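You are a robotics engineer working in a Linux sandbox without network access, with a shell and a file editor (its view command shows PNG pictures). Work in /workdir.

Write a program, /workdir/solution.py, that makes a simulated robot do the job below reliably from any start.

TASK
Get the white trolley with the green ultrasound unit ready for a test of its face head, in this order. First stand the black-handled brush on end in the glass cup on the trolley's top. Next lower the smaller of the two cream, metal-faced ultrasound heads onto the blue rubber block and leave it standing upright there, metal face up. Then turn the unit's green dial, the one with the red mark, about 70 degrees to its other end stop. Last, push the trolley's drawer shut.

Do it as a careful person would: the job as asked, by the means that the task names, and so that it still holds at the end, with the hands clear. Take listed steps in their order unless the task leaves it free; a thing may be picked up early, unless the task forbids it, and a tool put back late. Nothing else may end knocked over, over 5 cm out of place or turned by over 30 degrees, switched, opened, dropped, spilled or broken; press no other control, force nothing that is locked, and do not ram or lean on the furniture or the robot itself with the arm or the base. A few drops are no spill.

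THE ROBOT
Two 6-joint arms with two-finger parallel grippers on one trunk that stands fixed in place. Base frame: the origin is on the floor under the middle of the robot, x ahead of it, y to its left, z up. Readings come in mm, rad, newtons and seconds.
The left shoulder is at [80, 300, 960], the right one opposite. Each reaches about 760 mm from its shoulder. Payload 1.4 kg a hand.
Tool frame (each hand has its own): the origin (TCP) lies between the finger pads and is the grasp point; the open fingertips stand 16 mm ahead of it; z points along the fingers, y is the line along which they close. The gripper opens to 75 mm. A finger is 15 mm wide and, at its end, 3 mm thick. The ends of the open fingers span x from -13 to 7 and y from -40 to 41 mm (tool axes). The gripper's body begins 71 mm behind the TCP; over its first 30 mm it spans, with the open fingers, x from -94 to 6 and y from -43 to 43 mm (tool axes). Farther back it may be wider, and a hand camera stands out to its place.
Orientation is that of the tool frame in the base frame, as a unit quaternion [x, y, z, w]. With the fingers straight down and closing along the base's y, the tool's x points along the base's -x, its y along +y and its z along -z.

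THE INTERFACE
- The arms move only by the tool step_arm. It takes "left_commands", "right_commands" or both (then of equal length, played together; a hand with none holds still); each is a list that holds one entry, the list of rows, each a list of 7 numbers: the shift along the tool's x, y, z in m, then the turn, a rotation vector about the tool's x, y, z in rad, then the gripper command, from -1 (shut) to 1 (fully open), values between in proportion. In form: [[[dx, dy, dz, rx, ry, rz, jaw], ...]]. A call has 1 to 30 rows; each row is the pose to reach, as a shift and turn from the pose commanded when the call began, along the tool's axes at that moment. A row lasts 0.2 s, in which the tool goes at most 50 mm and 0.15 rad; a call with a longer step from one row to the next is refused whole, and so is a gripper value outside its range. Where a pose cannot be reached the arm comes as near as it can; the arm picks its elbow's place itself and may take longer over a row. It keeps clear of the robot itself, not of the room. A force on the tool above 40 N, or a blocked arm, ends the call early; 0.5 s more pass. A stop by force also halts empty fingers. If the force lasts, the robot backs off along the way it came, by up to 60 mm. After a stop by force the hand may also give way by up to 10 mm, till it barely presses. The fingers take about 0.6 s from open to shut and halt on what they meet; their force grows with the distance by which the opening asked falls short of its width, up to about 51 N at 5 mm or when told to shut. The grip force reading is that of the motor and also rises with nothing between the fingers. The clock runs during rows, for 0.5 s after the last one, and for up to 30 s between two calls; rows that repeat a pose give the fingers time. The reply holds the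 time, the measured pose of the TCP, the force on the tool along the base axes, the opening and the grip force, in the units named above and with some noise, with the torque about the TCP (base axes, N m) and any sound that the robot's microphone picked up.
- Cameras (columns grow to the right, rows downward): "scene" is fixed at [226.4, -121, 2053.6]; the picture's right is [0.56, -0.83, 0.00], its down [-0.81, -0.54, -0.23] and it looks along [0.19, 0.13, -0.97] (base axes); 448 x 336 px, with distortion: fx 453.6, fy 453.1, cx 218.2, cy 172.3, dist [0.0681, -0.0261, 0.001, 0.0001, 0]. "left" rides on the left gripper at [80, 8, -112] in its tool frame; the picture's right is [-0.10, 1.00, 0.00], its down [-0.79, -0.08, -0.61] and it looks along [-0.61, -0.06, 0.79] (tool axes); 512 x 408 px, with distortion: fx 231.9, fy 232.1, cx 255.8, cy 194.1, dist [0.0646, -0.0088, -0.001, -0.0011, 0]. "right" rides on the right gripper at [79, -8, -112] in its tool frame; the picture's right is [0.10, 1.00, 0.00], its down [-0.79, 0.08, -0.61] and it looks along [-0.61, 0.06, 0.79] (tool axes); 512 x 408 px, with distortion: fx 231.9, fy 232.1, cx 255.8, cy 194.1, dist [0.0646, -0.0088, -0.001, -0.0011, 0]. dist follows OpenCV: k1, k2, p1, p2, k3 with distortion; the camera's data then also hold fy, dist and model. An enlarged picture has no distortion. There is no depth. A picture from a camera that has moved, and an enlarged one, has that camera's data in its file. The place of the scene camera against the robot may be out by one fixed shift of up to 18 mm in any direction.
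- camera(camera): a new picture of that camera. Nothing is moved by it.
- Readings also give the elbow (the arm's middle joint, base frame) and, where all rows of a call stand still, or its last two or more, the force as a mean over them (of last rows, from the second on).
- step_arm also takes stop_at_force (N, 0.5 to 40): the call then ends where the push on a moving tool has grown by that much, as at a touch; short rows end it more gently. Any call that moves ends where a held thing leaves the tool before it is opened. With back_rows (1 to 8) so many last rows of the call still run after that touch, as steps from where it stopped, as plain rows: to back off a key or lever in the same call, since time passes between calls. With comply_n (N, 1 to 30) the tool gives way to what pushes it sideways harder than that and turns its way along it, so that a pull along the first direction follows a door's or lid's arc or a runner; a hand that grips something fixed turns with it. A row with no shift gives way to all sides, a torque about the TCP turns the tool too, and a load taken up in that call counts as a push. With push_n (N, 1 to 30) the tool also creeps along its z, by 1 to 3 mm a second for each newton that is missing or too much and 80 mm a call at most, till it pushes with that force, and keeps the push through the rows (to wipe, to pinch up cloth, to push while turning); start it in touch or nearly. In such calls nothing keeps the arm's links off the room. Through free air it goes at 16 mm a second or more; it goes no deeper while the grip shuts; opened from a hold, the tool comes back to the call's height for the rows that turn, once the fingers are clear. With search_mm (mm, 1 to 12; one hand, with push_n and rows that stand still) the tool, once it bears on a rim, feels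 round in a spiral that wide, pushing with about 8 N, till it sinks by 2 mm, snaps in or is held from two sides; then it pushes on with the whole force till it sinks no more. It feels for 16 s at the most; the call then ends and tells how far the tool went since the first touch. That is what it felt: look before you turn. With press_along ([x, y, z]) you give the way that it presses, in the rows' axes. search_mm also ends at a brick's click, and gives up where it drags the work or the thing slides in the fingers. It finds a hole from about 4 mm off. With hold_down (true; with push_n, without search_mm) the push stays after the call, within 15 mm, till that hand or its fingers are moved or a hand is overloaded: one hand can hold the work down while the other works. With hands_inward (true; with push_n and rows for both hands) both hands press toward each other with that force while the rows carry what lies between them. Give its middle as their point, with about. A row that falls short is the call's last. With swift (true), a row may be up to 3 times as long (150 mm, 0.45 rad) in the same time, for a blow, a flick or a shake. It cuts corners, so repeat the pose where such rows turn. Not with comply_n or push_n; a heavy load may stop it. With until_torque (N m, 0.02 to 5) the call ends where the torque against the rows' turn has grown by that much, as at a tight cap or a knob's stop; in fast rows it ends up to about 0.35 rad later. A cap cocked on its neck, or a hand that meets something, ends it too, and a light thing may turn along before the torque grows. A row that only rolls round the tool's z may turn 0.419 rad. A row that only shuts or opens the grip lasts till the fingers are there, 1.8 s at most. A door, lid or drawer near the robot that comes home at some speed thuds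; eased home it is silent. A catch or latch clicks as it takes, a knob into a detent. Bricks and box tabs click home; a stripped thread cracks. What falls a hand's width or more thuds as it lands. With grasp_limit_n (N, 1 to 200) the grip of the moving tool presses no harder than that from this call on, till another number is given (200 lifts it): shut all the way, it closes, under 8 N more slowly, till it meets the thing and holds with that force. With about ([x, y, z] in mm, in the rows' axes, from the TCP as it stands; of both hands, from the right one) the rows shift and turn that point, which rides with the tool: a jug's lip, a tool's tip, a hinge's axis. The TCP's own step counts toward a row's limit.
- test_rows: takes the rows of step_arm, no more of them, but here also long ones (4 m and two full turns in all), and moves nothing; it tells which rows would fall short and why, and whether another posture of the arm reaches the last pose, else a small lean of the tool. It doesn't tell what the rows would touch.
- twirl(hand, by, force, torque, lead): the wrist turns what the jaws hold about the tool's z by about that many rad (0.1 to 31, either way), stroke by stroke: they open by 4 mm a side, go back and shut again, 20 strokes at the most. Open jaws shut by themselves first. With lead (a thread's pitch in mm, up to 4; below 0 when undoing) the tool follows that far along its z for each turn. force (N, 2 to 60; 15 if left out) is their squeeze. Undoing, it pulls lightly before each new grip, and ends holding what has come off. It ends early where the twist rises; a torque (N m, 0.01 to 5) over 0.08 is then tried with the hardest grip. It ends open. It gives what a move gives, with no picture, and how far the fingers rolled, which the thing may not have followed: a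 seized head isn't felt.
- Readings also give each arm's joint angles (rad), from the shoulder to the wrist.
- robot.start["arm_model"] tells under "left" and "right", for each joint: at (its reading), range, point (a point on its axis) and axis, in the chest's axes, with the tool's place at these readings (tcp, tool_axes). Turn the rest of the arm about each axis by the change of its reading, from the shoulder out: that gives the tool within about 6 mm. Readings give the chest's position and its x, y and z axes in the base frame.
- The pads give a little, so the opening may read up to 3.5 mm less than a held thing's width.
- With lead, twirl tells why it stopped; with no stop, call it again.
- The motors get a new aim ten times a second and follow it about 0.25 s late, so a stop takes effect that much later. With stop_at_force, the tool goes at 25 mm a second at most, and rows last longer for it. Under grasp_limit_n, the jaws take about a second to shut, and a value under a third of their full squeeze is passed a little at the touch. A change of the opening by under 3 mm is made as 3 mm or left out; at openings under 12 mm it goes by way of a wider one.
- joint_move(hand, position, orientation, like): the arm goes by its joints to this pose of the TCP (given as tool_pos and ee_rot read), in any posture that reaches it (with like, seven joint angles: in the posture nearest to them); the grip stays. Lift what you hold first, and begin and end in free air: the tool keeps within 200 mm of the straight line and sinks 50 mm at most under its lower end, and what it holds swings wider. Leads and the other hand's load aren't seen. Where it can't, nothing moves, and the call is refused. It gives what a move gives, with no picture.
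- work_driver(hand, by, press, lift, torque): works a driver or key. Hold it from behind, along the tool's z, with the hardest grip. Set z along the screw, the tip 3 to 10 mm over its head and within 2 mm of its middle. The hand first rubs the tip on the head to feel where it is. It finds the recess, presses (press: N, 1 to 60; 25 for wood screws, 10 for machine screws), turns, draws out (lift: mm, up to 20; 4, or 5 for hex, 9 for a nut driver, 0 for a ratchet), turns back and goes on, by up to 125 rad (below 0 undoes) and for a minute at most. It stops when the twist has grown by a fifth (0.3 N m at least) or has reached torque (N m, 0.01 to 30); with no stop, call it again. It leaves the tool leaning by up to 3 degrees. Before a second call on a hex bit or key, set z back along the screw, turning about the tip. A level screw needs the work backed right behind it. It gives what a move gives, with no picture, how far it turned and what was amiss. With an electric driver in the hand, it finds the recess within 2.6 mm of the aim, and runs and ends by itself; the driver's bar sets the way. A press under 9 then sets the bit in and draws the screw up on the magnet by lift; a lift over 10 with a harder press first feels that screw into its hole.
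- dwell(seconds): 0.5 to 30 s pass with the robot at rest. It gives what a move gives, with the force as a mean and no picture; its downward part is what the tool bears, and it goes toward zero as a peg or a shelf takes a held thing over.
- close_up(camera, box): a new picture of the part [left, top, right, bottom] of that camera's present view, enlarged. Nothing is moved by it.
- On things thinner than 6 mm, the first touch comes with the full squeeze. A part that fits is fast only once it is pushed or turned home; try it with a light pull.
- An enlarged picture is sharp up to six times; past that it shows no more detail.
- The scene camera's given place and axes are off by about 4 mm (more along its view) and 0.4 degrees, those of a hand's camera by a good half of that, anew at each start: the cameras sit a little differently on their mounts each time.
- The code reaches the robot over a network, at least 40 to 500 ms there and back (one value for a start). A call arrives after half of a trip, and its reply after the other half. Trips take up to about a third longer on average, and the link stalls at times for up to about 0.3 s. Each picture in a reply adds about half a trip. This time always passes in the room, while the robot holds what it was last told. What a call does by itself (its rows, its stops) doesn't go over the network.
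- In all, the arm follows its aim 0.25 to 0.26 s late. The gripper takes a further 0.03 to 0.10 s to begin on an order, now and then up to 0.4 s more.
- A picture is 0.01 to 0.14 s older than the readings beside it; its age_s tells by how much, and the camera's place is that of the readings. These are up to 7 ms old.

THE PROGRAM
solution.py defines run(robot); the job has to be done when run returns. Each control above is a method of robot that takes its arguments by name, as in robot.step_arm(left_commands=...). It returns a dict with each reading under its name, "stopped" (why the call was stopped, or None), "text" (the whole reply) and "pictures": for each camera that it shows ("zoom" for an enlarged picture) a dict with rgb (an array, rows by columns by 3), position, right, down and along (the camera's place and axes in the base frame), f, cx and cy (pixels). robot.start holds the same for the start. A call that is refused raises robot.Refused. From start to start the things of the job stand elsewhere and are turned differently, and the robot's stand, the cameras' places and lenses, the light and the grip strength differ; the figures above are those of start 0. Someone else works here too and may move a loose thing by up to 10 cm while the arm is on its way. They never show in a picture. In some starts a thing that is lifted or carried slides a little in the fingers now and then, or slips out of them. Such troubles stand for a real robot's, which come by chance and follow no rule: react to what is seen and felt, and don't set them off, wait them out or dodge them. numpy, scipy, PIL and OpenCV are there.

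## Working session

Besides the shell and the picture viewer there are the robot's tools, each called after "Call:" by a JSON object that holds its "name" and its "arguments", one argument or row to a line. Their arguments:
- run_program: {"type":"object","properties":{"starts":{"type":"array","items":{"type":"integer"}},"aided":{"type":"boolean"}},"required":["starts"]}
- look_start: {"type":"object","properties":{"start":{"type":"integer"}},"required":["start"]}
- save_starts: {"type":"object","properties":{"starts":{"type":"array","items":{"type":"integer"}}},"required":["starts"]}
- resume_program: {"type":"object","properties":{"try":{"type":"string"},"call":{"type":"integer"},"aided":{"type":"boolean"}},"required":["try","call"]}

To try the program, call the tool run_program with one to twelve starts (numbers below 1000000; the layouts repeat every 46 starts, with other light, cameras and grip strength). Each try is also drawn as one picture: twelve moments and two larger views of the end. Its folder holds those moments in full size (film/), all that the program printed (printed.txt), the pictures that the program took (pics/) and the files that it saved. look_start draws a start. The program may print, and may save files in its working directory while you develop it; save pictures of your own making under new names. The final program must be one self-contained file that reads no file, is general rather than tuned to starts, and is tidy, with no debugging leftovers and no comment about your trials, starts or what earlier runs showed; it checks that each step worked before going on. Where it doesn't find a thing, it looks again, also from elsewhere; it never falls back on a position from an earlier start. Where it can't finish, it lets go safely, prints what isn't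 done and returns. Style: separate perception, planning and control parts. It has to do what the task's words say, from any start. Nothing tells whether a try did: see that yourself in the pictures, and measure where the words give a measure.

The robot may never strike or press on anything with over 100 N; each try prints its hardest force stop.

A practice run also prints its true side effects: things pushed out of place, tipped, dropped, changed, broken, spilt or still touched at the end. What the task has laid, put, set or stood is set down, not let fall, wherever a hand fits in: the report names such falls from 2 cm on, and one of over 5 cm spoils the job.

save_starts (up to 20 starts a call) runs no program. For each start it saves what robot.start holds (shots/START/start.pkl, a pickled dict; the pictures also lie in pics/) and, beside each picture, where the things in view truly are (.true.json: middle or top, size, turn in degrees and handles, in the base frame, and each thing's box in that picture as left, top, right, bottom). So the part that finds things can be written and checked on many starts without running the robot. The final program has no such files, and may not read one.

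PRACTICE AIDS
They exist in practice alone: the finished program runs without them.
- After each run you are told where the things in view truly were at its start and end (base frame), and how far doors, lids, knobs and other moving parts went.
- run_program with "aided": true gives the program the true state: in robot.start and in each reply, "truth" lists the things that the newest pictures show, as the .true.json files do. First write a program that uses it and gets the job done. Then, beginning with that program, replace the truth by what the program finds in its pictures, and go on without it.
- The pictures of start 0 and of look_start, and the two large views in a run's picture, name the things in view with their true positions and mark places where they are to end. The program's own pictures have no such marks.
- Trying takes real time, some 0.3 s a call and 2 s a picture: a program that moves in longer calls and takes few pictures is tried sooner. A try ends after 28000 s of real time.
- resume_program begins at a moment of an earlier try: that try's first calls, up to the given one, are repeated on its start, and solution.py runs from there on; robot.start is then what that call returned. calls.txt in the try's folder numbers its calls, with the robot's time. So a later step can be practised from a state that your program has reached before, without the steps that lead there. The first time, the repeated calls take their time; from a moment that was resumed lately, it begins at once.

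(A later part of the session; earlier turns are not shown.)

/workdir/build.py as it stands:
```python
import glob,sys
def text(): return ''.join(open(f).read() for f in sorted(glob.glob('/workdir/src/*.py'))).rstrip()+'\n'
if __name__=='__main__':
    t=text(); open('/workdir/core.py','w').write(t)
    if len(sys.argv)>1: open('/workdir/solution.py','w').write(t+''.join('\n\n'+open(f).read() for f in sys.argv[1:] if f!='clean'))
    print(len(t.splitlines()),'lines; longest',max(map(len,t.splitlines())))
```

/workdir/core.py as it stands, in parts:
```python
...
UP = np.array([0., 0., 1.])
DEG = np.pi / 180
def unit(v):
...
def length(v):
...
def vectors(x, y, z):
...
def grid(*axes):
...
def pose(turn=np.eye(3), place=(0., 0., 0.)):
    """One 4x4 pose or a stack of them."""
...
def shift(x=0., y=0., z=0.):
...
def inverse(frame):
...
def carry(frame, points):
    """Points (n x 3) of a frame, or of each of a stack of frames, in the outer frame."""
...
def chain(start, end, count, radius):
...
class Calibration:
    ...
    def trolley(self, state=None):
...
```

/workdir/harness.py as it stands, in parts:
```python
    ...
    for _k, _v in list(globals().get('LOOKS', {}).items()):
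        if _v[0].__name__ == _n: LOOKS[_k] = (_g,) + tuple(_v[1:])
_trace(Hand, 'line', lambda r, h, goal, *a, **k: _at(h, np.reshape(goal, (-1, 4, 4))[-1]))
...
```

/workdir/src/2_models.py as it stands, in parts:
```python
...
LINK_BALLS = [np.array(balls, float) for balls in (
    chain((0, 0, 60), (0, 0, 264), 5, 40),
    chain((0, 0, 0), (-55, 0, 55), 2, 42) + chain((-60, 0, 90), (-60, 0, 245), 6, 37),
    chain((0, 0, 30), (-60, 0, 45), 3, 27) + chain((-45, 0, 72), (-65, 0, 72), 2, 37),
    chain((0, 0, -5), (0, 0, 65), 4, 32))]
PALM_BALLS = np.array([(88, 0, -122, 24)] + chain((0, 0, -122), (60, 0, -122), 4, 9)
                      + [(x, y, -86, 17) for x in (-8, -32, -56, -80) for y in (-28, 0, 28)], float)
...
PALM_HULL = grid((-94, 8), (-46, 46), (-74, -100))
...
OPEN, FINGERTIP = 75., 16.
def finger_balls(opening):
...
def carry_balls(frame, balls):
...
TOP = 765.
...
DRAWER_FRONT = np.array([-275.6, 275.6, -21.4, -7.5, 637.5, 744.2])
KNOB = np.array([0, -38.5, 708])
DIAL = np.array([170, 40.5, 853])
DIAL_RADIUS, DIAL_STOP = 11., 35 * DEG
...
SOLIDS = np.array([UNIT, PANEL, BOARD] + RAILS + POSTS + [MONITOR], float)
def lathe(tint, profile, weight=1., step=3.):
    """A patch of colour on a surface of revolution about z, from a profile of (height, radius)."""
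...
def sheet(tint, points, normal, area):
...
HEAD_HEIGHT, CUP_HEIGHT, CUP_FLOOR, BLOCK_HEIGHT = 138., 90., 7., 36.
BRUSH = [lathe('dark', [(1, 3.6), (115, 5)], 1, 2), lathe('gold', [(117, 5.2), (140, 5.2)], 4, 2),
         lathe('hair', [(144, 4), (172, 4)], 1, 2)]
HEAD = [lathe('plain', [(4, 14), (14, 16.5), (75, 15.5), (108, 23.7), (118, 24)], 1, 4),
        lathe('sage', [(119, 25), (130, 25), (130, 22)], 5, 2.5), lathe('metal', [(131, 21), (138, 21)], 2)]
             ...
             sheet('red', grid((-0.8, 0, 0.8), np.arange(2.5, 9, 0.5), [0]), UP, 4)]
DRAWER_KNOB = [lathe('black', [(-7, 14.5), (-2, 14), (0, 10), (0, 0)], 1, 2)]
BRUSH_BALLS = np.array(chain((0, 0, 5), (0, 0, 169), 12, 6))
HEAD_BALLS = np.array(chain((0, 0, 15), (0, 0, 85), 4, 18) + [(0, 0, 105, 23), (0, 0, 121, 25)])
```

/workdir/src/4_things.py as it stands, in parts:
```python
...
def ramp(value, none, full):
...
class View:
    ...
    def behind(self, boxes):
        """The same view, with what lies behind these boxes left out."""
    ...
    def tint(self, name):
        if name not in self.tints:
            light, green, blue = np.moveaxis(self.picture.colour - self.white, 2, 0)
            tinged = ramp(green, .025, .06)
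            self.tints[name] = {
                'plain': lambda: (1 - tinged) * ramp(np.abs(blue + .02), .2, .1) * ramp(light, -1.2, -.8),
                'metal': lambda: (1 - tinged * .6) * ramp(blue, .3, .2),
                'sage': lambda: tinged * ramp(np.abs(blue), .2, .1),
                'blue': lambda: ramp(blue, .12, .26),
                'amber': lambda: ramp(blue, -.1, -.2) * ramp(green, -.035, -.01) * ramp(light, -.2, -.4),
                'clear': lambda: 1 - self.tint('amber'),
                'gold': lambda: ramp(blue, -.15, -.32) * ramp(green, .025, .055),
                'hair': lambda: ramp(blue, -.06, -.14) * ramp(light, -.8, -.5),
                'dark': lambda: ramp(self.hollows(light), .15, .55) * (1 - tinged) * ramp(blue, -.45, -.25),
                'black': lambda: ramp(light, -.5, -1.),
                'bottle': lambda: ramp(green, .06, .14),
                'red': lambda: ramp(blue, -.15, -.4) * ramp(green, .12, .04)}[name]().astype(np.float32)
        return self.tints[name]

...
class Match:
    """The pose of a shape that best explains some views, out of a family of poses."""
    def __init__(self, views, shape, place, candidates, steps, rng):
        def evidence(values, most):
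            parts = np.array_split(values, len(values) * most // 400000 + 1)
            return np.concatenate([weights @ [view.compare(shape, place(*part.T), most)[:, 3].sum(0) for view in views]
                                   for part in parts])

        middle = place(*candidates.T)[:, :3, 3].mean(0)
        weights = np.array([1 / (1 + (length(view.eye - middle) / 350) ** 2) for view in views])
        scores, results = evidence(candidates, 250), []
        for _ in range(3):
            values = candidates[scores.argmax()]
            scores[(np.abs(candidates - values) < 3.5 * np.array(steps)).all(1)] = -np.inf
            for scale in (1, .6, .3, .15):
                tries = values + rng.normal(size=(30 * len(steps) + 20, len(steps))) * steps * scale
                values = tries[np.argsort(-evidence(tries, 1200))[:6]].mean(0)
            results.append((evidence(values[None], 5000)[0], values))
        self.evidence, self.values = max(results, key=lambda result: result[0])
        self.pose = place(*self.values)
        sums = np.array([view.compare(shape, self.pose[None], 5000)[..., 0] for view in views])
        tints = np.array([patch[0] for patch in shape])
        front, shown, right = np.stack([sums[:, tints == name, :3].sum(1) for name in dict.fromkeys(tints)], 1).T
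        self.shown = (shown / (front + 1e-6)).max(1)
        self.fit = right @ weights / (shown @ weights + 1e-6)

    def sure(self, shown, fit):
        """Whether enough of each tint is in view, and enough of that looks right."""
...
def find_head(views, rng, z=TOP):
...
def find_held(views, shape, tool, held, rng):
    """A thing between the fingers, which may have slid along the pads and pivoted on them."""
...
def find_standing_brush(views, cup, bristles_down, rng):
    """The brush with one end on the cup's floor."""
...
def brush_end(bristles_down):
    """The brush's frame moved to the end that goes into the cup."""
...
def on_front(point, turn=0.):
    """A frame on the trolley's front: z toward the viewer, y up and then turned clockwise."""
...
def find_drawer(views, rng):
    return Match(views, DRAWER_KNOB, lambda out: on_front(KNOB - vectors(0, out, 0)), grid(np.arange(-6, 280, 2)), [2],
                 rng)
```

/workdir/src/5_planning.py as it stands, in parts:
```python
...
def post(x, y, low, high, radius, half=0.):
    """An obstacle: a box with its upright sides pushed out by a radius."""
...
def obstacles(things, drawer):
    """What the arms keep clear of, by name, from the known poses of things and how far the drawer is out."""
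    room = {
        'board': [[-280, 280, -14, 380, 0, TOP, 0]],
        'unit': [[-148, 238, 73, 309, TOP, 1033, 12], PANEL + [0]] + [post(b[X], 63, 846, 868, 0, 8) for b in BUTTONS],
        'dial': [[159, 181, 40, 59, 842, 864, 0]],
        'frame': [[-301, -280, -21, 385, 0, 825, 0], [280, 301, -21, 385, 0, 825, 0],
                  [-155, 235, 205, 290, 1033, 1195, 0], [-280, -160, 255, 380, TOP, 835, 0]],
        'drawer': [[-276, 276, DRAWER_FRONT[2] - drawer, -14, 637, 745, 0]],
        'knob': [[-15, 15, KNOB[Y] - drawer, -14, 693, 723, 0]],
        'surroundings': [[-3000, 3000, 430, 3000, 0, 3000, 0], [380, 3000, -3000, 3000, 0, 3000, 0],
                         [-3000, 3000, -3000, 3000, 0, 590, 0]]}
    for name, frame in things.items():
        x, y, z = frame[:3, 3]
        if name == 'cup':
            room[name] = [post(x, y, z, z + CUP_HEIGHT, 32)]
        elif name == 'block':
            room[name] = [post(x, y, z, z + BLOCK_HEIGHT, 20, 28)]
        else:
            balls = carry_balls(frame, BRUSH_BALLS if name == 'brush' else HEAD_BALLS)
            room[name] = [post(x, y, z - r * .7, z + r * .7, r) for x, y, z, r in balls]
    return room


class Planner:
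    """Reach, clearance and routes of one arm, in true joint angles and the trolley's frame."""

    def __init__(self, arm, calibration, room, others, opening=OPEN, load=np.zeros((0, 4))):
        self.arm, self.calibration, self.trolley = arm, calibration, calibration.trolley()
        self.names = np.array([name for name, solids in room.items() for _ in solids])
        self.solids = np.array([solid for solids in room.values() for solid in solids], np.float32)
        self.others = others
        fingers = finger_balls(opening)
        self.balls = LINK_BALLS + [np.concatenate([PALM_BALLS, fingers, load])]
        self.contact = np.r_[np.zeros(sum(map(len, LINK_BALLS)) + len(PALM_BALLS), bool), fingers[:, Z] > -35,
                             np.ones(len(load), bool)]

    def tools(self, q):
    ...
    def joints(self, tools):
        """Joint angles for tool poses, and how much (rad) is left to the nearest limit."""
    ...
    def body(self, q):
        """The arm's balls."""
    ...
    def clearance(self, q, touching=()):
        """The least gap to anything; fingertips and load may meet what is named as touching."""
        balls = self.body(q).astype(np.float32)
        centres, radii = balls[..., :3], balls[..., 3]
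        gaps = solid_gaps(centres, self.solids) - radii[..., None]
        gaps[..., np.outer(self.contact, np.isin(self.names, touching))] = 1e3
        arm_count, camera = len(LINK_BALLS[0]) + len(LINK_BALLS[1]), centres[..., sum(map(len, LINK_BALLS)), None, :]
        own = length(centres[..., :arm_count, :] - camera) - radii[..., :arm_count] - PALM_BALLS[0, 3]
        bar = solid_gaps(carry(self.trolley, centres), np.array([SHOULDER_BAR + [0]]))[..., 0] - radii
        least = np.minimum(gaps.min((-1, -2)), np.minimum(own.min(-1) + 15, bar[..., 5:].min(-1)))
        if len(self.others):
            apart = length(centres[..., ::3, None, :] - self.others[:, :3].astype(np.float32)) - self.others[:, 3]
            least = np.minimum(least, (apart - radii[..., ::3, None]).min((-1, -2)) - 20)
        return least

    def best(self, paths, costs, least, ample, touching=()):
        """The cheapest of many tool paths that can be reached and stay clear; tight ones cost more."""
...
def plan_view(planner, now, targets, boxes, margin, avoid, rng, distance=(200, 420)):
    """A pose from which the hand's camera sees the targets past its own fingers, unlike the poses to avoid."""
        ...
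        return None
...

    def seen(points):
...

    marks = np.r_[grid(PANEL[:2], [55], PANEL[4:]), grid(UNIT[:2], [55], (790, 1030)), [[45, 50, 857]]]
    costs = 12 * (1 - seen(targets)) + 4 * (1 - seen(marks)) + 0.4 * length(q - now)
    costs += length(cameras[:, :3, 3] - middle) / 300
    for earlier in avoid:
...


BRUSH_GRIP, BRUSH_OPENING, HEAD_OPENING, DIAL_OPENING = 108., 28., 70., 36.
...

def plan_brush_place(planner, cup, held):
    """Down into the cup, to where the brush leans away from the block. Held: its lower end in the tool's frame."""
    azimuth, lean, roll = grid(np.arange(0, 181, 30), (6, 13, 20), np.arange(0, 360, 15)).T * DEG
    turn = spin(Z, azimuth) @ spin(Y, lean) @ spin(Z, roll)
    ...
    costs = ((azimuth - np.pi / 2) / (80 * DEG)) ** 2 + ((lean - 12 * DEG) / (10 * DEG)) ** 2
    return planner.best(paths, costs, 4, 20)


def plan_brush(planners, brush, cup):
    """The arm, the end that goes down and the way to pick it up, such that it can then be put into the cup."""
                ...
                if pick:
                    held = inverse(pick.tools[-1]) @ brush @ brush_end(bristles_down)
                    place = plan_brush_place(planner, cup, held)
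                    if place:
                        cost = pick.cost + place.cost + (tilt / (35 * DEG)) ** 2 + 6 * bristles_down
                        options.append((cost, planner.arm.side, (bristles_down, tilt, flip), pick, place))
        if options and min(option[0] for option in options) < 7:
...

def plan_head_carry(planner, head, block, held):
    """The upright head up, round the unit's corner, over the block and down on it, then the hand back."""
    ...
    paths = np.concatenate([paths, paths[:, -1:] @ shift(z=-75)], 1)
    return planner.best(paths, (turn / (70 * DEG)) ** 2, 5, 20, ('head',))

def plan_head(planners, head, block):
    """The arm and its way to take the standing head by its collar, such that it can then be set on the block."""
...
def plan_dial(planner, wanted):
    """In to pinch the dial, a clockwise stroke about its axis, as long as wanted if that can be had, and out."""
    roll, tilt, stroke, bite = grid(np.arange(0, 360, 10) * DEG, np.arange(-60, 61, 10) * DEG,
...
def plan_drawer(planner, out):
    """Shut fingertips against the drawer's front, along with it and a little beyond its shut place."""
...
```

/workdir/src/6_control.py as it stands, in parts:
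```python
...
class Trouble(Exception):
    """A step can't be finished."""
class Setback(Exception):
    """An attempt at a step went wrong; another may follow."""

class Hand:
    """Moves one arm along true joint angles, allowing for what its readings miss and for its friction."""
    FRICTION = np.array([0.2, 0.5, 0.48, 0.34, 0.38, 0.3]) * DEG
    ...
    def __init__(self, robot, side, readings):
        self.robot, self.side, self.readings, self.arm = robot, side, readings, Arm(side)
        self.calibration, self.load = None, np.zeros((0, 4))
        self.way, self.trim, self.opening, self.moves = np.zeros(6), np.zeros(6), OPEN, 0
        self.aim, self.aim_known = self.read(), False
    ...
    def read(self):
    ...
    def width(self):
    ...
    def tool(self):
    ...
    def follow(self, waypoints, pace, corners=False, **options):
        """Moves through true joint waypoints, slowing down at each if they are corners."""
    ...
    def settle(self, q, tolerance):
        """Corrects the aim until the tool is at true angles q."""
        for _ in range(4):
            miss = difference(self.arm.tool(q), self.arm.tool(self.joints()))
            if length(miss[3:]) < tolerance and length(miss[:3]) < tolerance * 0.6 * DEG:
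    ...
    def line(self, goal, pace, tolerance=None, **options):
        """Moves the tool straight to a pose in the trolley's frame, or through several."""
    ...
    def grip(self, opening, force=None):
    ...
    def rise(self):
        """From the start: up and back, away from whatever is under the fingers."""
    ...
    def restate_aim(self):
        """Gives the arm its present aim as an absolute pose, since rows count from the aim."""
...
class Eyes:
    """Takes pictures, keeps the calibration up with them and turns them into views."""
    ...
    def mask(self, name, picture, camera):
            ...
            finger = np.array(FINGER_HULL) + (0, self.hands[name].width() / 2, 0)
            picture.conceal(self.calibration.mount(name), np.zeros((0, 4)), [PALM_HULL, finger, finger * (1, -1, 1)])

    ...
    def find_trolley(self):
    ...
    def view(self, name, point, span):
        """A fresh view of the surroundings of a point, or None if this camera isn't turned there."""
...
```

View /workdir/view.png

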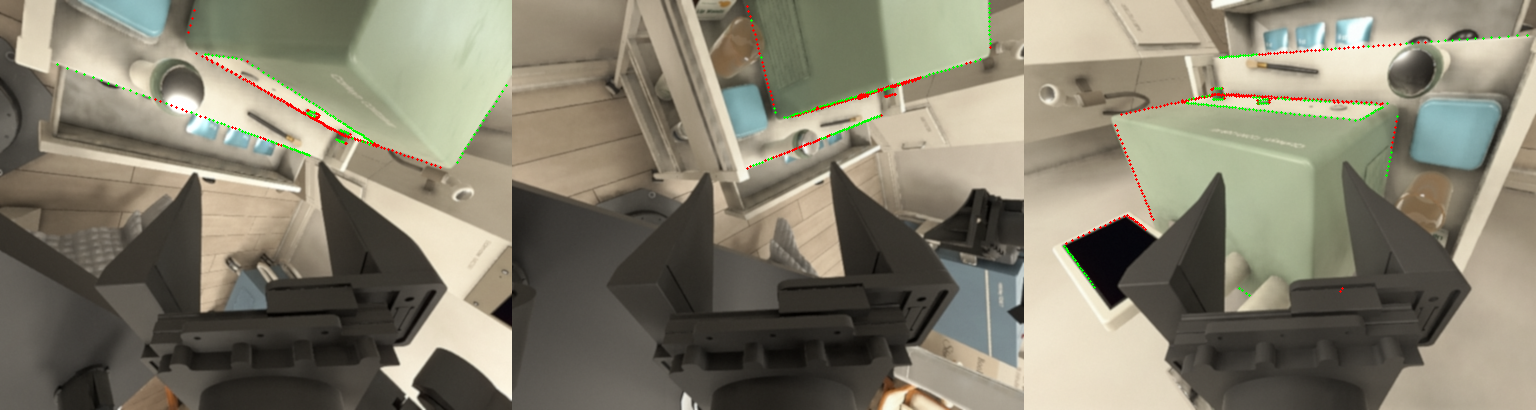

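```bash
cd /workdir && python - <<'E'
import re
def sub(path, a, b, n=1):
    t=open(path).read(); assert t.count(a)>=1, (path,a); open(path,'w').write(t.replace(a,b) if n==0 else t.replace(a,b,n))
# models
sub('src/2_models.py', """DRAWER_KNOB = [lathe('black', [(-7, 14.5), (-2, 14), (0, 10), (0, 0)], 1, 2)]
BRUSH_BALLS = np.array(chain((0, 0, 5), (0, 0, 169), 12, 6))
HEAD_BALLS = np.array(chain((0, 0, 15), (0, 0, 85), 4, 18) + [(0, 0, 105, 23), (0, 0, 121, 25)])
""", """DRAWER_KNOB = [lathe('black', [(-7, 14.5), (-2, 14), (0, 10), (0, 0)], 1, 2),
               sheet('pale', grid(np.r_[-60:-33:4, 36:61:4], np.arange(-20, 21, 4), [-17]), UP, 4),
               sheet('pale', grid(np.arange(-60, 61, 4), [36], (-28, -24, -20)), (0, 1, 0), 6)]
BALLS = {'brush': np.array(chain((0, 0, 5), (0, 0, 169), 12, 6)),
         'head': np.array(chain((0, 0, 15), (0, 0, 85), 4, 18) + [(0, 0, 105, 23), (0, 0, 121, 25)])}
NO_BALLS = np.zeros((0, 4))
""")
sub('src/2_models.py', "KNOB = np.array([0, -38.5, 708])\n", "KNOB, DRAWER_TRAVEL = np.array([0, -38.5, 708]), 270.\n")
sub('src/4_things.py', "                'bottle':", "                'pale': lambda: 1 - self.tint('black'),\n                'bottle':")
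sub('src/4_things.py', """    return Match(views, DRAWER_KNOB, lambda out: on_front(KNOB - vectors(0, out, 0)), grid(np.arange(-6, 280, 2)), [2],
                 rng)""", """    return Match(views, DRAWER_KNOB, lambda out: on_front(KNOB - vectors(0, out, 0)),
                 grid(np.arange(-6, DRAWER_TRAVEL, 2)), [2], rng)""")
# planning
p='src/5_planning.py'
sub(p, "carry_balls(frame, BRUSH_BALLS if name == 'brush' else HEAD_BALLS)", "carry_balls(frame, BALLS[name])")
sub(p, """    def __init__(self, arm, calibration, room, others, opening=OPEN, load=np.zeros((0, 4))):
        self.arm, self.calibration, self.trolley = arm, calibration, calibration.trolley()
        self.names = np.array([name for name, solids in room.items() for _ in solids])
        self.solids = np.array([solid for solids in room.values() for solid in solids], np.float32)
        self.others = others
        fingers = finger_balls(opening)
        self.balls = LINK_BALLS + [np.concatenate([PALM_BALLS, fingers, load])]
        self.contact = np.r_[np.zeros(sum(map(len, LINK_BALLS)) + len(PALM_BALLS), bool), fingers[:, Z] > -35,
                             np.ones(len(load), bool)]
""", """    def __init__(self, arm, calibration, room, others, opening, load=NO_BALLS):
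        self.arm, self.calibration, self.trolley = arm, calibration, calibration.trolley()
        self.room, self.others, self.opening = room, others, opening
        self.names = np.array([name for name, solids in room.items() for _ in solids])
        self.solids = np.array([solid for solids in room.values() for solid in solids], np.float32)
        fingers = finger_balls(opening)
        self.balls = LINK_BALLS + [np.concatenate([PALM_BALLS, fingers, load])]
        self.contact = np.r_[np.zeros(sum(map(len, LINK_BALLS)) + len(PALM_BALLS), bool),
                             (fingers[:, Z] > -35) & (len(load) == 0), np.ones(len(load), bool)]

    def holding(self, name, held):
        \"\"\"The planner for when this thing is in the hand, at that pose in the tool's frame.\"\"\"
        room = {key: solids for key, solids in self.room.items() if key != name}
        return Planner(self.arm, self.calibration, room, self.others, self.opening, carry_balls(held, BALLS[name]))
""")
sub(p, '"""The least gap to anything; fingertips and load may meet what is named as touching."""', '"""The least gap to anything; the load, or else the fingertips, may meet what is named as touching."""')
sub(p, """    costs = 12 * (1 - seen(targets)) + 4 * (1 - seen(marks)) + 0.4 * length(q - now)
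""", """    head_on = ramp(unit(marks[-1] - cameras[:, :3, 3])[:, Y], 0, 0.45)
    costs = 12 * (1 - seen(targets)) + 4 * (1 - seen(marks) * (1 + head_on) / 2) + 0.4 * length(q - now)
""")
sub(p, '''def plan_brush_place(planner, cup, held):
    """Down into the cup, to where the brush leans away from the block. Held: its lower end in the tool's frame."""
''', '''def plan_brush_place(planner, cup, held, bristles_down):
    """Down into the cup, to where the brush leans away from the block, then the hand back."""
    planner, held = planner.holding('brush', held), held @ brush_end(bristles_down)
''')
sub(p, """    return planner.best(paths, costs, 4, 20)


def plan_brush(""", """    return planner.best(paths, costs, 4, 20, ('cup', 'board', 'block', 'head'))


def plan_brush(""")
sub(p, """                    held = inverse(pick.tools[-1]) @ brush @ brush_end(bristles_down)
                    place = plan_brush_place(planner, cup, held)
""", """                    place = plan_brush_place(planner, cup, inverse(pick.tools[-1]) @ brush, bristles_down)
""")
sub(p, "    return planner.best(paths, (turn / (70 * DEG)) ** 2, 5, 20, ('head',))", "    return planner.holding('head', held).best(paths, (turn / (70 * DEG)) ** 2, 3, 20, ('board', 'block'))")
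sub(p, '"""In to pinch the dial, a clockwise stroke about its axis, as long as wanted if that can be had, and out."""', '"""In to pinch the dial, a stroke about its axis (clockwise above 0), as long as wanted if it can be, and out."""')
# control
p='src/6_control.py'
sub(p, "        self.calibration, self.load = None, np.zeros((0, 4))\n", "        self.calibration, self.hold = None, None\n")
sub(p, "        for _ in range(4):\n            miss", "        for _ in range(3):\n            miss")
sub(p, "np.zeros((0, 4)), [PALM_HULL", "NO_BALLS, [PALM_HULL")
sub(p, '''class Hand:
''', '''Hold = namedtuple('Hold', 'name pose way_back')


class Hand:
''')
E
cat > src/7_job.py <<'E'
# ======================================================================================================================
# The job
# ======================================================================================================================

STRIP = np.array([[-230, 200, 850], [-230, 100, 805], [-190, 10, 890], [-190, 10, 790]])
LEDGE = np.array([[-120, 20, 770], [0, 20, 770], [120, 20, 770], [230, 20, 770]])
Looks = namedtuple('Looks', 'finder shown fit middle')
LOOKS = {'head': Looks(find_head, (0, .3, .2), (.6, .45, .5), 90),
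         'block': Looks(find_block, .3, .75, 30),
         'cup': Looks(find_cup, (.35, 0), (.6, 0), 60),
         'brush': Looks(find_lying_brush, (.25, .5, 0), (.6, .35, 0), 100)}
WIDTHS = {'brush': (4, 14), 'head': (38, 54), 'dial': (16, 26)}


class Job:
    def __init__(self, robot):
        self.rng, readings = np.random.default_rng(0), dict(robot.start)
        self.hands = {side: Hand(robot, side, readings) for side in ('left', 'right')}
        self.eyes = Eyes(robot, self.hands, self.rng)
        self.things, self.placed, self.drawer = {}, set(), DRAWER_TRAVEL
        self.posts = {side: [] for side in self.hands}
        self.bristles_down, self.dial_goal = False, None

    # ---- moving about

    def other(self, hand):
        return self.hands['left' if hand.side == 'right' else 'right']

    def planner(self, hand, opening=None, others=None):
        room = obstacles(self.things, self.drawer)
        if 'head' not in self.things and not self.holder('head'):
            room['unseen'] = [[-280, 280, -15, 260, TOP, TOP + HEAD_HEIGHT, 0]]
        planner = Planner(hand.arm, self.eyes.calibration, room, self.other(hand).body()[::2] if others is None
                          else others, hand.width() if opening is None else opening)
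        return planner.holding(*hand.hold[:2]) if hand.hold else planner

    def planners(self, opening):
        """For each arm as if the other were out of the way."""
        return [self.planner(hand, opening, NO_BALLS) for hand in self.hands.values()]

    def margin(self, hand):
        return (55, 35, 25)[min(self.eyes.aligned[hand.side], 2)]

    def travel(self, hand, goal, pace=0.85):
        hand.restate_aim()
        planner = self.planner(hand)
        for margin in (self.margin(hand), self.margin(hand) - 12):
            route = planner.route(hand.joints(), goal, margin, self.rng)
            if route is not None:
                hand.trim = np.zeros(6)
                return hand.follow(route[1:], pace, corners=True)
        raise Setback(f'there is no way for the {hand.side} arm')

    def take_post(self, hand, targets, but=None, keep_off=NO_BALLS, fresh=True, distance=(200, 420)):
        """Brings a hand to where its camera sees the targets."""
        planner = self.planner(hand, others=np.r_[self.other(hand).body()[::2], keep_off])
        plan = plan_view(planner, hand.joints(), np.array(targets, float), np.r_[SOLIDS, self.screens(but)],
                         self.margin(hand) + 5, self.posts[hand.side][-4:] if fresh else [], self.rng, distance)
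        if plan:
            self.posts[hand.side].append(plan.joints[0])
            self.travel(hand, plan.joints[0])
        return plan is not None

    def stand_by(self, hand, plans, targets, but=None):
        """Puts the other hand out of the way of these plans, where it can watch the targets."""
        planner = self.planner(hand)
        swept = np.concatenate([planner.body(plan.joints[[0, -2]])[:, ::4].reshape(-1, 4) for plan in plans])
        self.take_post(self.other(hand), targets, but, swept + [0, 0, 0, 15], False, (260, 560))

    # ---- looking

    def middle(self, name):
        return carry(self.things[name], [(0, 0, LOOKS[name].middle)])[0]

    def screens(self, but=None):
        """Boxes round the known things, as they block the view."""
        sizes = {'head': (20, HEAD_HEIGHT), 'block': (42, BLOCK_HEIGHT), 'cup': (26, CUP_HEIGHT)}
        frames = self.things | {h.hold.name: h.tool() @ h.hold.pose for h in self.hands.values() if h.hold}
        return np.reshape([post(*frame[:3, 3], frame[Z, 3] + sizes[name][1], 0, sizes[name][0])[:6]
                           for name, frame in frames.items() if name != but and name in sizes], (-1, 6))

    def spot(self, name, views):
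        """Notes where a thing is, if these views show it."""
        looks = LOOKS[name]
        match = looks.finder([view.behind(self.screens(name)) for view in views], self.rng) if views else None
        if match and match.sure(looks.shown, looks.fit):
            self.things[name] = match.pose
            return True
        return False

    def locate(self, name):
        """Finds a thing afresh, from other places too if need be."""
        for attempt in range(7):
            lost = name not in self.things or attempt > 2
            targets = (LEDGE if (name == 'brush') != (attempt > 4) else STRIP) if lost else [self.middle(name)]
            if attempt:
                free = [hand for hand in self.hands.values() if not hand.hold]
                self.take_post(free[attempt % len(free)], targets, name)
            if self.spot(name, self.eyes.views(np.mean(targets, 0), 400 if lost else 170)):
                return self.things[name]
        raise Trouble(f'the {name} was not found')

    def inspect(self, what, finder, targets, span, shown, fit, hands):
        """Matches a shape near the targets, from other places too if need be."""
        for attempt in range(4):
            if attempt:
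                self.take_post(hands[(attempt - 1) % len(hands)], targets, what, distance=(170, 350))
            views = [view.behind(self.screens(what)) for view in self.eyes.views(np.mean(targets, 0), span)]
            match = finder(views, self.rng) if views else None
            if match and match.sure(shown, fit):
                return match
        return None

    def read_dial(self, hand):
        match = self.inspect('dial', find_dial, [DIAL], 40, (.5, .9), (.7, .45), [hand, self.other(hand)])
        if not match:
            raise Trouble("the dial's mark was not seen")
        return match.values[2]

    def read_drawer(self, hand):
        targets = [KNOB, KNOB - (0, min(self.drawer, 160), 0)]
        match = self.inspect('drawer', find_drawer, targets, 100 + self.drawer / 2, (.6, .3), (.7, .7),
                             [hand, self.other(hand)])
        if not match:
            raise Trouble("the drawer's knob was not seen")
        self.drawer = max(match.values[0], 0)
        return match.values[0]

    def survey(self):
        """Finds the trolley, lets each arm learn its errors from several views of it, and finds the things."""
        for hand in self.hands.values():
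            hand.rise()
        if not self.eyes.find_trolley():
            raise Trouble('the trolley was not found')
        views = []
        for hand in self.hands.values():
            for targets in [np.r_[STRIP[2:], LEDGE], STRIP, LEDGE] * 2:
                if self.eyes.aligned[hand.side] < 3 and self.take_post(hand, targets, distance=(220, 520)):
                    views += self.eyes.views(targets.mean(0), 1000, [hand.side])
                    self.spot('head', views)
        for name in LOOKS:
            if not self.spot(name, views):
                self.locate(name)

    # ---- holding

    def holder(self, name):
        return next((hand for hand in self.hands.values() if hand.hold and hand.hold.name == name), None)

    def close_in(self, hand, name, pick, gap):
        """Comes up to a thing in two stages, looking at it anew from each; returns the path to where it now is."""
        planned, tools = self.things[name], pick.tools
        self.travel(hand, pick.joints[0])
        for stage in range(2):
            if stage:
                hand.line(pose(place=gap * unit(tools[0, :3, 3] - tools[-1, :3, 3])) @ tools[-1], 0.35, 3)
            if not self.spot(name, self.eyes.views(self.middle(name), 170, [hand.side])):
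                raise Setback(f'the {name} is not where it was')
            change = self.things[name] @ inverse(planned)
            if length(carry(change, carry(planned, BALLS[name][:, :3])) - carry(planned, BALLS[name][:, :3])).max() > 12:
                raise Setback(f'the {name} has been moved')
            tools = change @ pick.tools
        return tools

    def grasp(self, hand, name, tools, force):
        hand.grip(0, force)
        hand.hold = Hold(name, inverse(tools[-1]) @ self.things.pop(name), tools)
        self.check_hold(hand)

    def check_hold(self, hand):
        name = hand.hold.name
        if not WIDTHS[name][0] < hand.width() < WIDTHS[name][1]:
            hand.hold = None
            raise Setback(f'the {name} is not in the fingers')

    def review_hold(self, hand, shape, shown, fit, views):
        """Notes how the held thing now lies in the fingers, if the views show it."""
        self.check_hold(hand)
        match = find_held([view.behind(self.screens(hand.hold.name)) for view in views], shape, hand.tool(),
                          hand.hold.pose, self.rng)
        if match.sure(shown, fit):
            hand.hold = hand.hold._replace(pose=inverse(hand.tool()) @ match.pose)

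    def release(self, hand, opening, retreat):
        hand.grip(opening)
        self.things[hand.hold.name], hand.hold = hand.tool() @ hand.hold.pose, None
        hand.line(hand.tool() @ shift(z=-retreat), 0.3)

    # ---- the brush

    def take_brush(self):
        plan = plan_brush(self.planners(BRUSH_OPENING), self.locate('brush'), self.things['cup'])
        if not plan:
            raise Trouble('the brush is out of reach')
        side, self.bristles_down, pick, place = plan
        hand = self.hands[side]
        self.stand_by(hand, [pick, place], [self.middle('cup'), self.middle('cup') + 90 * UP], 'cup')
        hand.grip(BRUSH_OPENING)
        tools = self.close_in(hand, 'brush', pick, 18)
        hand.line(shift(z=-4) @ tools[-1], 0.15)
        self.grasp(hand, 'brush', tools, 30)
        hand.line([shift(z=8) @ tools[-1], tools[0]], 0.3)
        self.check_hold(hand)
        return hand

    def stand_brush(self):
        hand = self.holder('brush') or self.take_brush()
        for _ in range(4):
            place = plan_brush_place(self.planner(hand, BRUSH_OPENING), self.things['cup'], hand.hold.pose,
                                     self.bristles_down)
            if not place:
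                raise Trouble('the cup is out of reach')
            end = hand.hold.pose @ brush_end(self.bristles_down)
            if length((hand.tool() @ end - place.tools[0] @ end)[:3, 3]) < 12:
                break
            self.travel(hand, place.joints[0], 0.5)
            self.check_hold(hand)
            views = self.eyes.views(self.middle('cup') + 70 * UP, 190)
            if not self.spot('cup', views):
                self.locate('cup')
            self.review_hold(hand, BRUSH, (.3, 0, 0), (.6, 0, 0), views)
        else:
            raise Setback('the brush could not be brought over the cup')
        hand.line(place.tools[[0, -2]], 0.25, 3)
        self.check_hold(hand)
        self.release(hand, BRUSH_OPENING, 60)
        if not self.brush_stands([self.other(hand), hand]):
            self.things.pop('brush')
            raise Setback('the brush is not standing in the cup')

    def brush_stands(self, hands):
        def finder(views, rng):
            return find_standing_brush(views, self.things['cup'], self.bristles_down, rng)

        match = self.inspect('cup', finder, [self.middle('cup') + 60 * UP], 150, (.2, .5, 0), (.4, .3, 0), hands)
        if match:
            self.things['brush'] = match.pose
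        return match is not None

    # ---- the head

    def take_head(self):
        plan = plan_head(self.planners(HEAD_OPENING), self.locate('head'), self.things['block'])
        if not plan:
            raise Trouble('the head is out of reach')
        side, pick, place = plan
        hand = self.hands[side]
        self.stand_by(hand, [pick, place], self.middle('block') + np.outer((10, 60, 110), UP), 'head')
        hand.grip(HEAD_OPENING)
        tools = self.close_in(hand, 'head', pick, 42)
        hand.line(tools[-1], 0.25, 2.5)
        self.grasp(hand, 'head', tools, 35)
        return hand

    def set_head(self):
        hand = self.holder('head') or self.take_head()
        for _ in range(4):
            place = plan_head_carry(self.planner(hand, HEAD_OPENING), hand.tool() @ hand.hold.pose,
                                    self.things['block'], hand.hold.pose)
            if not place:
                raise Trouble('the block is out of reach')
            if length((hand.tool() @ hand.hold.pose - self.things['block'])[:2, 3]) < 12:
                break
            hand.line(place.tools[1], 0.25)
            self.check_hold(hand)
            hand.line(place.tools[2:4], 0.3, 3)
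            self.check_hold(hand)
            views = self.eyes.views(self.middle('block') + 60 * UP, 170)
            if not self.spot('block', views):
                self.locate('block')
            self.review_hold(hand, HEAD, (.1, .2, 0), (.6, .4, 0), views)
        else:
            raise Setback('the head could not be brought over the block')
        hand.line([shift(z=8) @ place.tools[4], shift(z=-4) @ place.tools[4]], 0.12)
        self.check_hold(hand)
        self.release(hand, HEAD_OPENING, 75)
        if not self.head_stands([self.other(hand), hand]):
            self.things.pop('head')
            raise Setback('the head is not standing on the block')

    def head_stands(self, hands):
        def finder(views, rng):
            return find_head(views, rng, TOP + BLOCK_HEIGHT)

        match = self.inspect('head', finder, [self.middle('block') + 100 * UP], 150, *LOOKS['head'][1:3], hands)
        if match:
            self.things['head'] = match.pose
        return match is not None and length((match.pose - self.things['block'])[:2, 3]) < 32

    # ---- the dial and the drawer

    def choose(self, what, plans):
        """The cheapest of the two arms' plans, and that arm."""
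        options = [(plan, hand) for plan, hand in zip(plans, self.hands.values()) if plan]
        if not options:
            raise Trouble(f'the {what} is out of reach')
        return min(options, key=lambda option: option[0].cost)

    def turn_dial(self):
        angle = self.read_dial(self.hands['right'])
        self.dial_goal = self.dial_goal or -np.sign(angle) * DIAL_STOP
        way = np.sign(self.dial_goal)
        for _ in range(7):
            wanted = self.dial_goal - angle + way * 12 * DEG
            plan, hand = self.choose('dial', [plan_dial(planner, wanted) for planner in self.planners(DIAL_OPENING)])
            self.stand_by(hand, [plan], [DIAL])
            hand.grip(DIAL_OPENING)
            self.travel(hand, plan.joints[0])
            hand.line(plan.tools[1] @ shift(z=-22), 0.3, 3)
            self.eyes.views(DIAL, 1000, [hand.side])
            hand.line(plan.tools[1], 0.15, 2.5)
            if not WIDTHS['dial'][0] < hand.grip(0, 25) < WIDTHS['dial'][1]:
                raise Setback('the dial is not in the fingers')
            hand.line(plan.tools[2:-1], 0.5)
            hand.grip(DIAL_OPENING)
            hand.line(plan.tools[-1], 0.25)
            angle = self.read_dial(hand)
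            if way * (self.dial_goal - angle) < 5 * DEG:
                return
        raise Setback('the dial is not at its other stop')

    def shut_drawer(self):
        out = self.read_drawer(self.hands['right'])
        self.drawer = 0.
        planners, self.drawer = self.planners(0), out
        plan, hand = self.choose('drawer', [plan_drawer(planner, out) for planner in planners])
        self.stand_by(hand, [plan], [KNOB])
        hand.grip(0, 20)
        self.travel(hand, plan.joints[0])
        beyond = 6
        for _ in range(5):
            hand.line(shift(y=beyond) @ plan.tools[-1], 0.25)
            short = plan.tools[-1][Y, 3] - hand.tool()[Y, 3]
            if short < 1:
                break
            beyond += min(short + 3, 15)
        hand.line(shift(y=-50) @ plan.tools[-1], 0.3)
        self.drawer = 0.
        if self.read_drawer(hand) > 4:
            raise Setback('the drawer is not shut')

    # ---- after a setback

    def back_off(self):
        for hand in self.hands.values():
            if hand.opening < 1 and not hand.hold:
                hand.grip(min(hand.width() + BRUSH_OPENING, OPEN))
                hand.line(hand.tool() @ shift(z=-50), 0.3)


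def run(robot):
    job = Job(robot)
    steps = [('find the things', job.survey), ('stand the brush in the cup', job.stand_brush),
             ('set the face head on the block', job.set_head), ('turn the dial', job.turn_dial),
             ('shut the drawer', job.shut_drawer)]
    try:
        while steps:
            for attempt in range(5):
                try:
                    steps[0][1]()
                    break
                except Setback as setback:
                    print(f'{steps[0][0]}: {setback}')
                    job.back_off()
            else:
                raise Trouble('no attempt worked')
            steps.pop(0)
        print('The job is done.')
    except (Trouble, Setback, robot.Refused) as trouble:
        print(f'Stopped: {trouble}. Not done:', '; '.join(name for name, _ in steps))
E
python - <<'E'
def sub(path, a, b):
    t=open(path).read(); assert a in t, (path,a); open(path,'w').write(t.replace(a,b,1))
sub('/workdir/src/5_planning.py', "(bristles_down, tilt, flip), pick, place))", "bristles_down, pick, place))")
sub('/workdir/harness.py', "LOOKS[_k] = (_g,) + tuple(_v[1:])", "LOOKS[_k] = _v._replace(finder=_g)")
E
python build.py harness.py && python t6.py 0 2 3 15 18 41
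```

```text
1592 lines; longest 121
 0 b[80. 20.] -1 r bd0 tilt 10 lean 20 cam-1 c3.8/11; az  86 dn 21 c1.0/12 0.2s | head [-190.   10.] l az  29 dn 54 c0.0/20; az  14 dn 54 c0.0/20 0.3s
      dial left NONE
      dial right az  88 dn  9 c0.3/6 stroke 88
      drawer left [-52. -33. 713.] az  60 dn 29 c2.2/16
      drawer right [ 49. -36. 709.] az 105 dn 14 c0.5/24
 2 b[97.  8.] +1 r bd0 tilt 10 lean 20 cam-1 c2.0/25; az  79 dn 22 c0.2/16 0.1s | head [-190.   11.] l az  75 dn 54 c0.0/20; az  75 dn 54 c0.0/22 0.3s
      dial left NONE
      dial right az  82 dn  6 c0.3/6 stroke 87
      drawer left [-97. -25. 719.] az  30 dn 59 c7.1/10
      drawer right [ 45. -37. 709.] az  90 dn 14 c0.4/24
 3 b[22. 15.] -1 r bd0 tilt 10 lean 30 cam-1 c4.7/16; az  89 dn 22 c0.0/19 0.1s | head [-161.    7.] l az  75 dn 54 c0.0/20; az  75 dn 54 c0.0/21 0.3s
15 b[27. 11.] +1 l bd1 tilt-20 lean 10 cam-1 c0.7/15; az -27 dn 31 c3.6/ 5 0.1s | head [-216.    8.] l az   0 dn 54 c0.0/20; az   0 dn 54 c0.0/21 0.2s
      dial left az  50 dn -6 c8.8/7 stroke 30
      dial right NONE
      drawer left [-52. -33. 713.] az  60 dn 29 c1.8/19
      drawer right [-220.  -37.  709.] az  90 dn 14 c2.3/42
18 b[-41.  29.] -1 r bd0 tilt 10 lean 30 cam-1 c7.5/ 4; az  87 dn 16 c1.8/ 9 0.2s | head [-190.   11.] l az  29 dn 54 c0.0/20; az  14 dn 54 c0.0/20 0.3s
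      dial left NONE
      dial right az  80 dn  3 c0.3/6 stroke 88
      drawer left [-100.  -31.  713.] az  45 dn 29 c2.8/19
      drawer right [ 45. -37. 709.] az  90 dn 14 c0.3/24
41 b[1. 0.] +1 r bd0 tilt 10 lean 15 cam-1 c1.7/12; az  90 dn 15 c1.7/ 9 0.1s | head [-190.   11.] l az  29 dn 54 c0.0/19; az  14 dn 54 c0.0/19 0.3s
      dial left NONE
      dial right az  81 dn  4 c0.3/6 stroke 87
      drawer left [-97. -33. 713.] az  60 dn 29 c2.0/19
      drawer right [ 45. -37. 709.] az  90 dn 14 c0.4/24
```

```bash
cd /workdir && python build.py harness.py && ls runs | tail -3
```

```text
1592 lines; longest 121
007_start19
007_start2
008_start2
```

Call:
{"name": "run_program", "arguments": {
  "starts": [2,0,3],
  "aided": true
}}

```text
start 2: the program ran to its end; ended at 181 s after 96 calls; force stops 0; side effects: none; picture: runs/009_start2/film.png
truly, at the start (base frame, mm): mask brush middle [566.0, -178.0, 770.0], turned -51.0 degrees; stick cup middle [483.0, 163.0, 810.0], turned -136.0 degrees; face ultrasound head middle [378.0, 11.0, 834.0], turned -135.0 degrees; test block middle [410.0, 99.0, 783.0], turned -135.0 degrees; ultrasound unit head dial middle [660.0, -217.0, 853.0], turned to 0.0 degrees (shut 0.0, open 70.0); white trolley drawer middle [505.0, -131.0, 671.0], slid to 100.0 (shut 0.0, open 270.0); lip wands box middle [548.0, 244.0, 796.0], turned -45.0 degrees; ultrasound unit start button middle [578.0, -122.0, 857.0], slid to -0.0 (shut 0.0, open 2.0); ultrasound unit power button middle [479.0, -23.0, 857.0], slid to -0.0 (shut 0.0, open 2.0); gel pad sachet middle [556.0, -191.0, 651.0], turned -42.0 degrees; gel pad sachet middle [489.0, -124.0, 651.0], turned -46.0 degrees; ultrasound unit cord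 middle [687.0, 255.0, 763.0]; gel pad sachet middle [624.0, -259.0, 651.0], turned -42.0 degrees; eye shield middle [426.0, 32.0, 654.0], turned -49.0 degrees; body ultrasound head middle [598.0, 124.0, 1106.0], turned -135.0 degrees; eye shield middle [379.0, -18.0, 654.0], turned -41.0 degrees
truly, at the end (base frame, mm): mask brush middle [491.0, 180.0, 851.0], turned 86.0 degrees; stick cup middle [484.0, 162.0, 810.0], turned -135.0 degrees; face ultrasound head middle [378.0, 11.0, 834.0], turned -135.0 degrees; test block middle [410.0, 99.0, 783.0], turned -135.0 degrees; ultrasound unit head dial middle [660.0, -217.0, 853.0], turned to 0.0 degrees (shut 0.0, open 70.0); white trolley drawer middle [505.0, -131.0, 671.0], slid to 100.0 (shut 0.0, open 270.0); ultrasound unit power button middle [479.0, -23.0, 857.0], slid to -0.0 (shut 0.0, open 2.0); eye shield middle [379.0, -18.0, 654.0], turned -41.0 degrees; body ultrasound head middle [598.0, 124.0, 1106.0], turned -135.0 degrees; ultrasound unit start button middle [578.0, -122.0, 857.0], slid to -0.0 (shut 0.0, open 2.0); gel pad sachet middle [489.0, -124.0, 651.0], turned -46.0 degrees; ultrasound unit middle [672.0, -28.0, 979.0], turned -45.0 degrees; lip wands box middle [548.0, 244.0, 796.0], turned -45.0 degrees
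truly, parts that move: ultrasound unit head dial turns from 0 (shut) to 70 (open) degrees: 0 at the start, 0 to 0 on the way, 0 at the end; white trolley drawer slides from 0 (shut) to 270 (open) mm: 100 at the start, 100 to 100 on the way, 100 at the end; ultrasound unit start button slides from 0 (shut) to 2 (open) mm: -0 at the start, -0 to -0 on the way, -0 at the end; ultrasound unit power button slides from 0 (shut) to 2 (open) mm: -0 at the start, -0 to -0 on the way, -0 at the end
set the face head on the block: the head is not where it was
set the face head on the block: the head is not where it was
set the face head on the block: the head is not where it was
set the face head on the block: the head is not in the fingers
Stopped: the head is out of reach. Not done: set the face head on the block; turn the dial; shut the drawer
calls 96 pics 42 313s

start 0: the program ran to its end; ended at 193 s after 85 calls; force stops 0; side effects: face head tipped; face head on the floor; face head was dropped, not set down; picture: runs/009_start0/film.png
truly, at the start (base frame, mm): mask brush middle [591.0, -117.0, 770.0], turned 139.0 degrees; stick cup middle [477.0, 251.0, 810.0], turned -135.0 degrees; face ultrasound head middle [378.0, 81.0, 834.0], turned -135.0 degrees; test block middle [410.0, 170.0, 783.0], turned -135.0 degrees; ultrasound unit head dial middle [660.0, -146.0, 853.0], turned to 0.0 degrees (shut 0.0, open 70.0); white trolley drawer middle [505.0, -61.0, 671.0], slid to 100.0 (shut 0.0, open 270.0); lip wands box middle [548.0, 315.0, 796.0], turned -45.0 degrees; ultrasound unit power button middle [479.0, 48.0, 857.0], slid to -0.0 (shut 0.0, open 2.0); ultrasound unit start button middle [578.0, -51.0, 857.0], slid to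 -0.0 (shut 0.0, open 2.0); eye shield middle [426.0, 103.0, 654.0], turned -49.0 degrees; ultrasound unit cord middle [687.0, 326.0, 763.0]; body ultrasound head middle [598.0, 194.0, 1106.0], turned -135.0 degrees; gel pad sachet middle [556.0, -120.0, 651.0], turned -42.0 degrees; eye shield middle [379.0, 53.0, 654.0], turned -41.0 degrees; gel pad sachet middle [624.0, -188.0, 651.0], turned -42.0 degrees; gel pad sachet middle [489.0, -53.0, 651.0], turned -46.0 degrees
truly, at the end (base frame, mm): mask brush middle [458.0, 259.0, 854.0], turned 158.0 degrees; stick cup middle [477.0, 251.0, 810.0], turned -135.0 degrees; face ultrasound head middle [-31.0, 542.0, 21.0], turned -145.0 degrees; test block middle [410.0, 170.0, 783.0], turned -135.0 degrees; ultrasound unit head dial middle [660.0, -146.0, 853.0], turned to 0.0 degrees (shut 0.0, open 70.0); white trolley drawer middle [505.0, -61.0, 671.0], slid to 100.0 (shut 0.0, open 270.0); body ultrasound head middle [598.0, 194.0, 1106.0], turned -135.0 degrees; ultrasound unit power button middle [479.0, 48.0, 857.0], slid to -0.0 (shut 0.0, open 2.0); lip wands box middle [548.0, 315.0, 796.0], turned -45.0 degrees; ultrasound unit start button middle [578.0, -51.0, 857.0], slid to -0.0 (shut 0.0, open 2.0); ultrasound unit middle [672.0, 42.0, 979.0], turned -45.0 degrees
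truly, parts that move: ultrasound unit head dial turns from 0 (shut) to 70 (open) degrees: 0 at the start, 0 to 0 on the way, 0 at the end; white trolley drawer slides from 0 (shut) to 270 (open) mm: 100 at the start, 100 to 100 on the way, 100 at the end; ultrasound unit power button slides from 0 (shut) to 2 (open) mm: -0 at the start, -0 to -0 on the way, -0 at the end; ultrasound unit start button slides from 0 (shut) to 2 (open) mm: -0 at the start, -0 to -0 on the way, -0 at the end
stand the brush in the cup: there is no way for the left arm
stand the brush in the cup: there is no way for the left arm
stand the brush in the cup: there is no way for the left arm
set the face head on the block: the head is not standing on the block
Stopped: the head is out of reach. Not done: set the face head on the block; turn the dial; shut the drawer
calls 85 pics 43 346s

start 3: the program ran to its end; ended at 232 s after 107 calls; force stops 0; side effects: none; picture: runs/009_start3/film.png
truly, at the start (base frame, mm): mask brush middle [542.0, -154.0, 770.0], turned 120.0 degrees; stick cup middle [484.0, 182.0, 810.0], turned -15.0 degrees; face ultrasound head middle [396.0, -13.0, 834.0], turned 49.0 degrees; test block middle [410.0, 99.0, 783.0], turned -135.0 degrees; ultrasound unit head dial middle [660.0, -217.0, 853.0], turned to 0.0 degrees (shut 0.0, open 70.0); white trolley drawer middle [505.0, -131.0, 671.0], slid to 100.0 (shut 0.0, open 270.0); lip wands box middle [548.0, 244.0, 796.0], turned -45.0 degrees; ultrasound unit start button middle [578.0, -122.0, 857.0], slid to -0.0 (shut 0.0, open 2.0); gel pad sachet middle [556.0, -191.0, 651.0], turned -42.0 degrees; gel pad sachet middle [489.0, -124.0, 651.0], turned -46.0 degrees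; ultrasound unit cord middle [687.0, 255.0, 763.0]; gel pad sachet middle [624.0, -259.0, 651.0], turned -42.0 degrees; eye shield middle [426.0, 32.0, 654.0], turned -49.0 degrees; body ultrasound head middle [598.0, 124.0, 1106.0], turned -135.0 degrees; eye shield middle [379.0, -18.0, 654.0], turned -41.0 degrees; ultrasound unit middle [672.0, -28.0, 979.0], turned -45.0 degrees
truly, at the end (base frame, mm): mask brush middle [542.0, -154.0, 770.0], turned 120.0 degrees; stick cup middle [484.0, 182.0, 810.0], turned -15.0 degrees; face ultrasound head middle [396.0, -13.0, 834.0], turned 49.0 degrees; test block middle [410.0, 99.0, 783.0], turned -135.0 degrees; ultrasound unit head dial middle [660.0, -217.0, 853.0], turned to 0.0 degrees (shut 0.0, open 70.0); white trolley drawer middle [490.0, -147.0, 671.0], slid to 121.8 (shut 0.0, open 270.0); gel pad sachet middle [474.0, -139.0, 651.0], turned -46.0 degrees; gel pad sachet middle [541.0, -207.0, 651.0], turned -42.0 degrees; ultrasound unit start button middle [578.0, -122.0, 857.0], slid to -0.0 (shut 0.0, open 2.0); ultrasound unit power button middle [479.0, -23.0, 857.0], slid to -0.0 (shut 0.0, open 2.0); lip wands box middle [548.0, 244.0, 796.0], turned -45.0 degrees; eye shield middle [364.0, -33.0, 654.0], turned -41.0 degrees; gel pad sachet middle [608.0, -274.0, 651.0], turned -42.0 degrees; body ultrasound head middle [598.0, 124.0, 1106.0], turned -135.0 degrees; eye shield middle [411.0, 16.0, 654.0], turned -49.0 degrees; gel pad sachet middle [571.0, -45.0, 651.0], turned -46.0 degrees
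truly, parts that move: ultrasound unit head dial turns from 0 (shut) to 70 (open) degrees: 0 at the start, 0 to 0 on the way, 0 at the end; white trolley drawer slides from 0 (shut) to 270 (open) mm: 100 at the start, 100 to 121.8 on the way, 121.8 at the end; ultrasound unit start button slides from 0 (shut) to 2 (open) mm: -0 at the start, -0 to -0 on the way, -0 at the end; ultrasound unit power button slides from 0 (shut) to 2 (open) mm: -0 at the start, -0 to -0 on the way, -0 at the end
stand the brush in the cup: the brush has been moved
stand the brush in the cup: the brush is not in the fingers
stand the brush in the cup: the brush is not in the fingers
stand the brush in the cup: the brush is not in the fingers
stand the brush in the cup: the brush is not in the fingers
Stopped: no attempt worked. Not done: stand the brush in the cup; set the face head on the block; turn the dial; shut the drawer
calls 107 pics 37 346s
```

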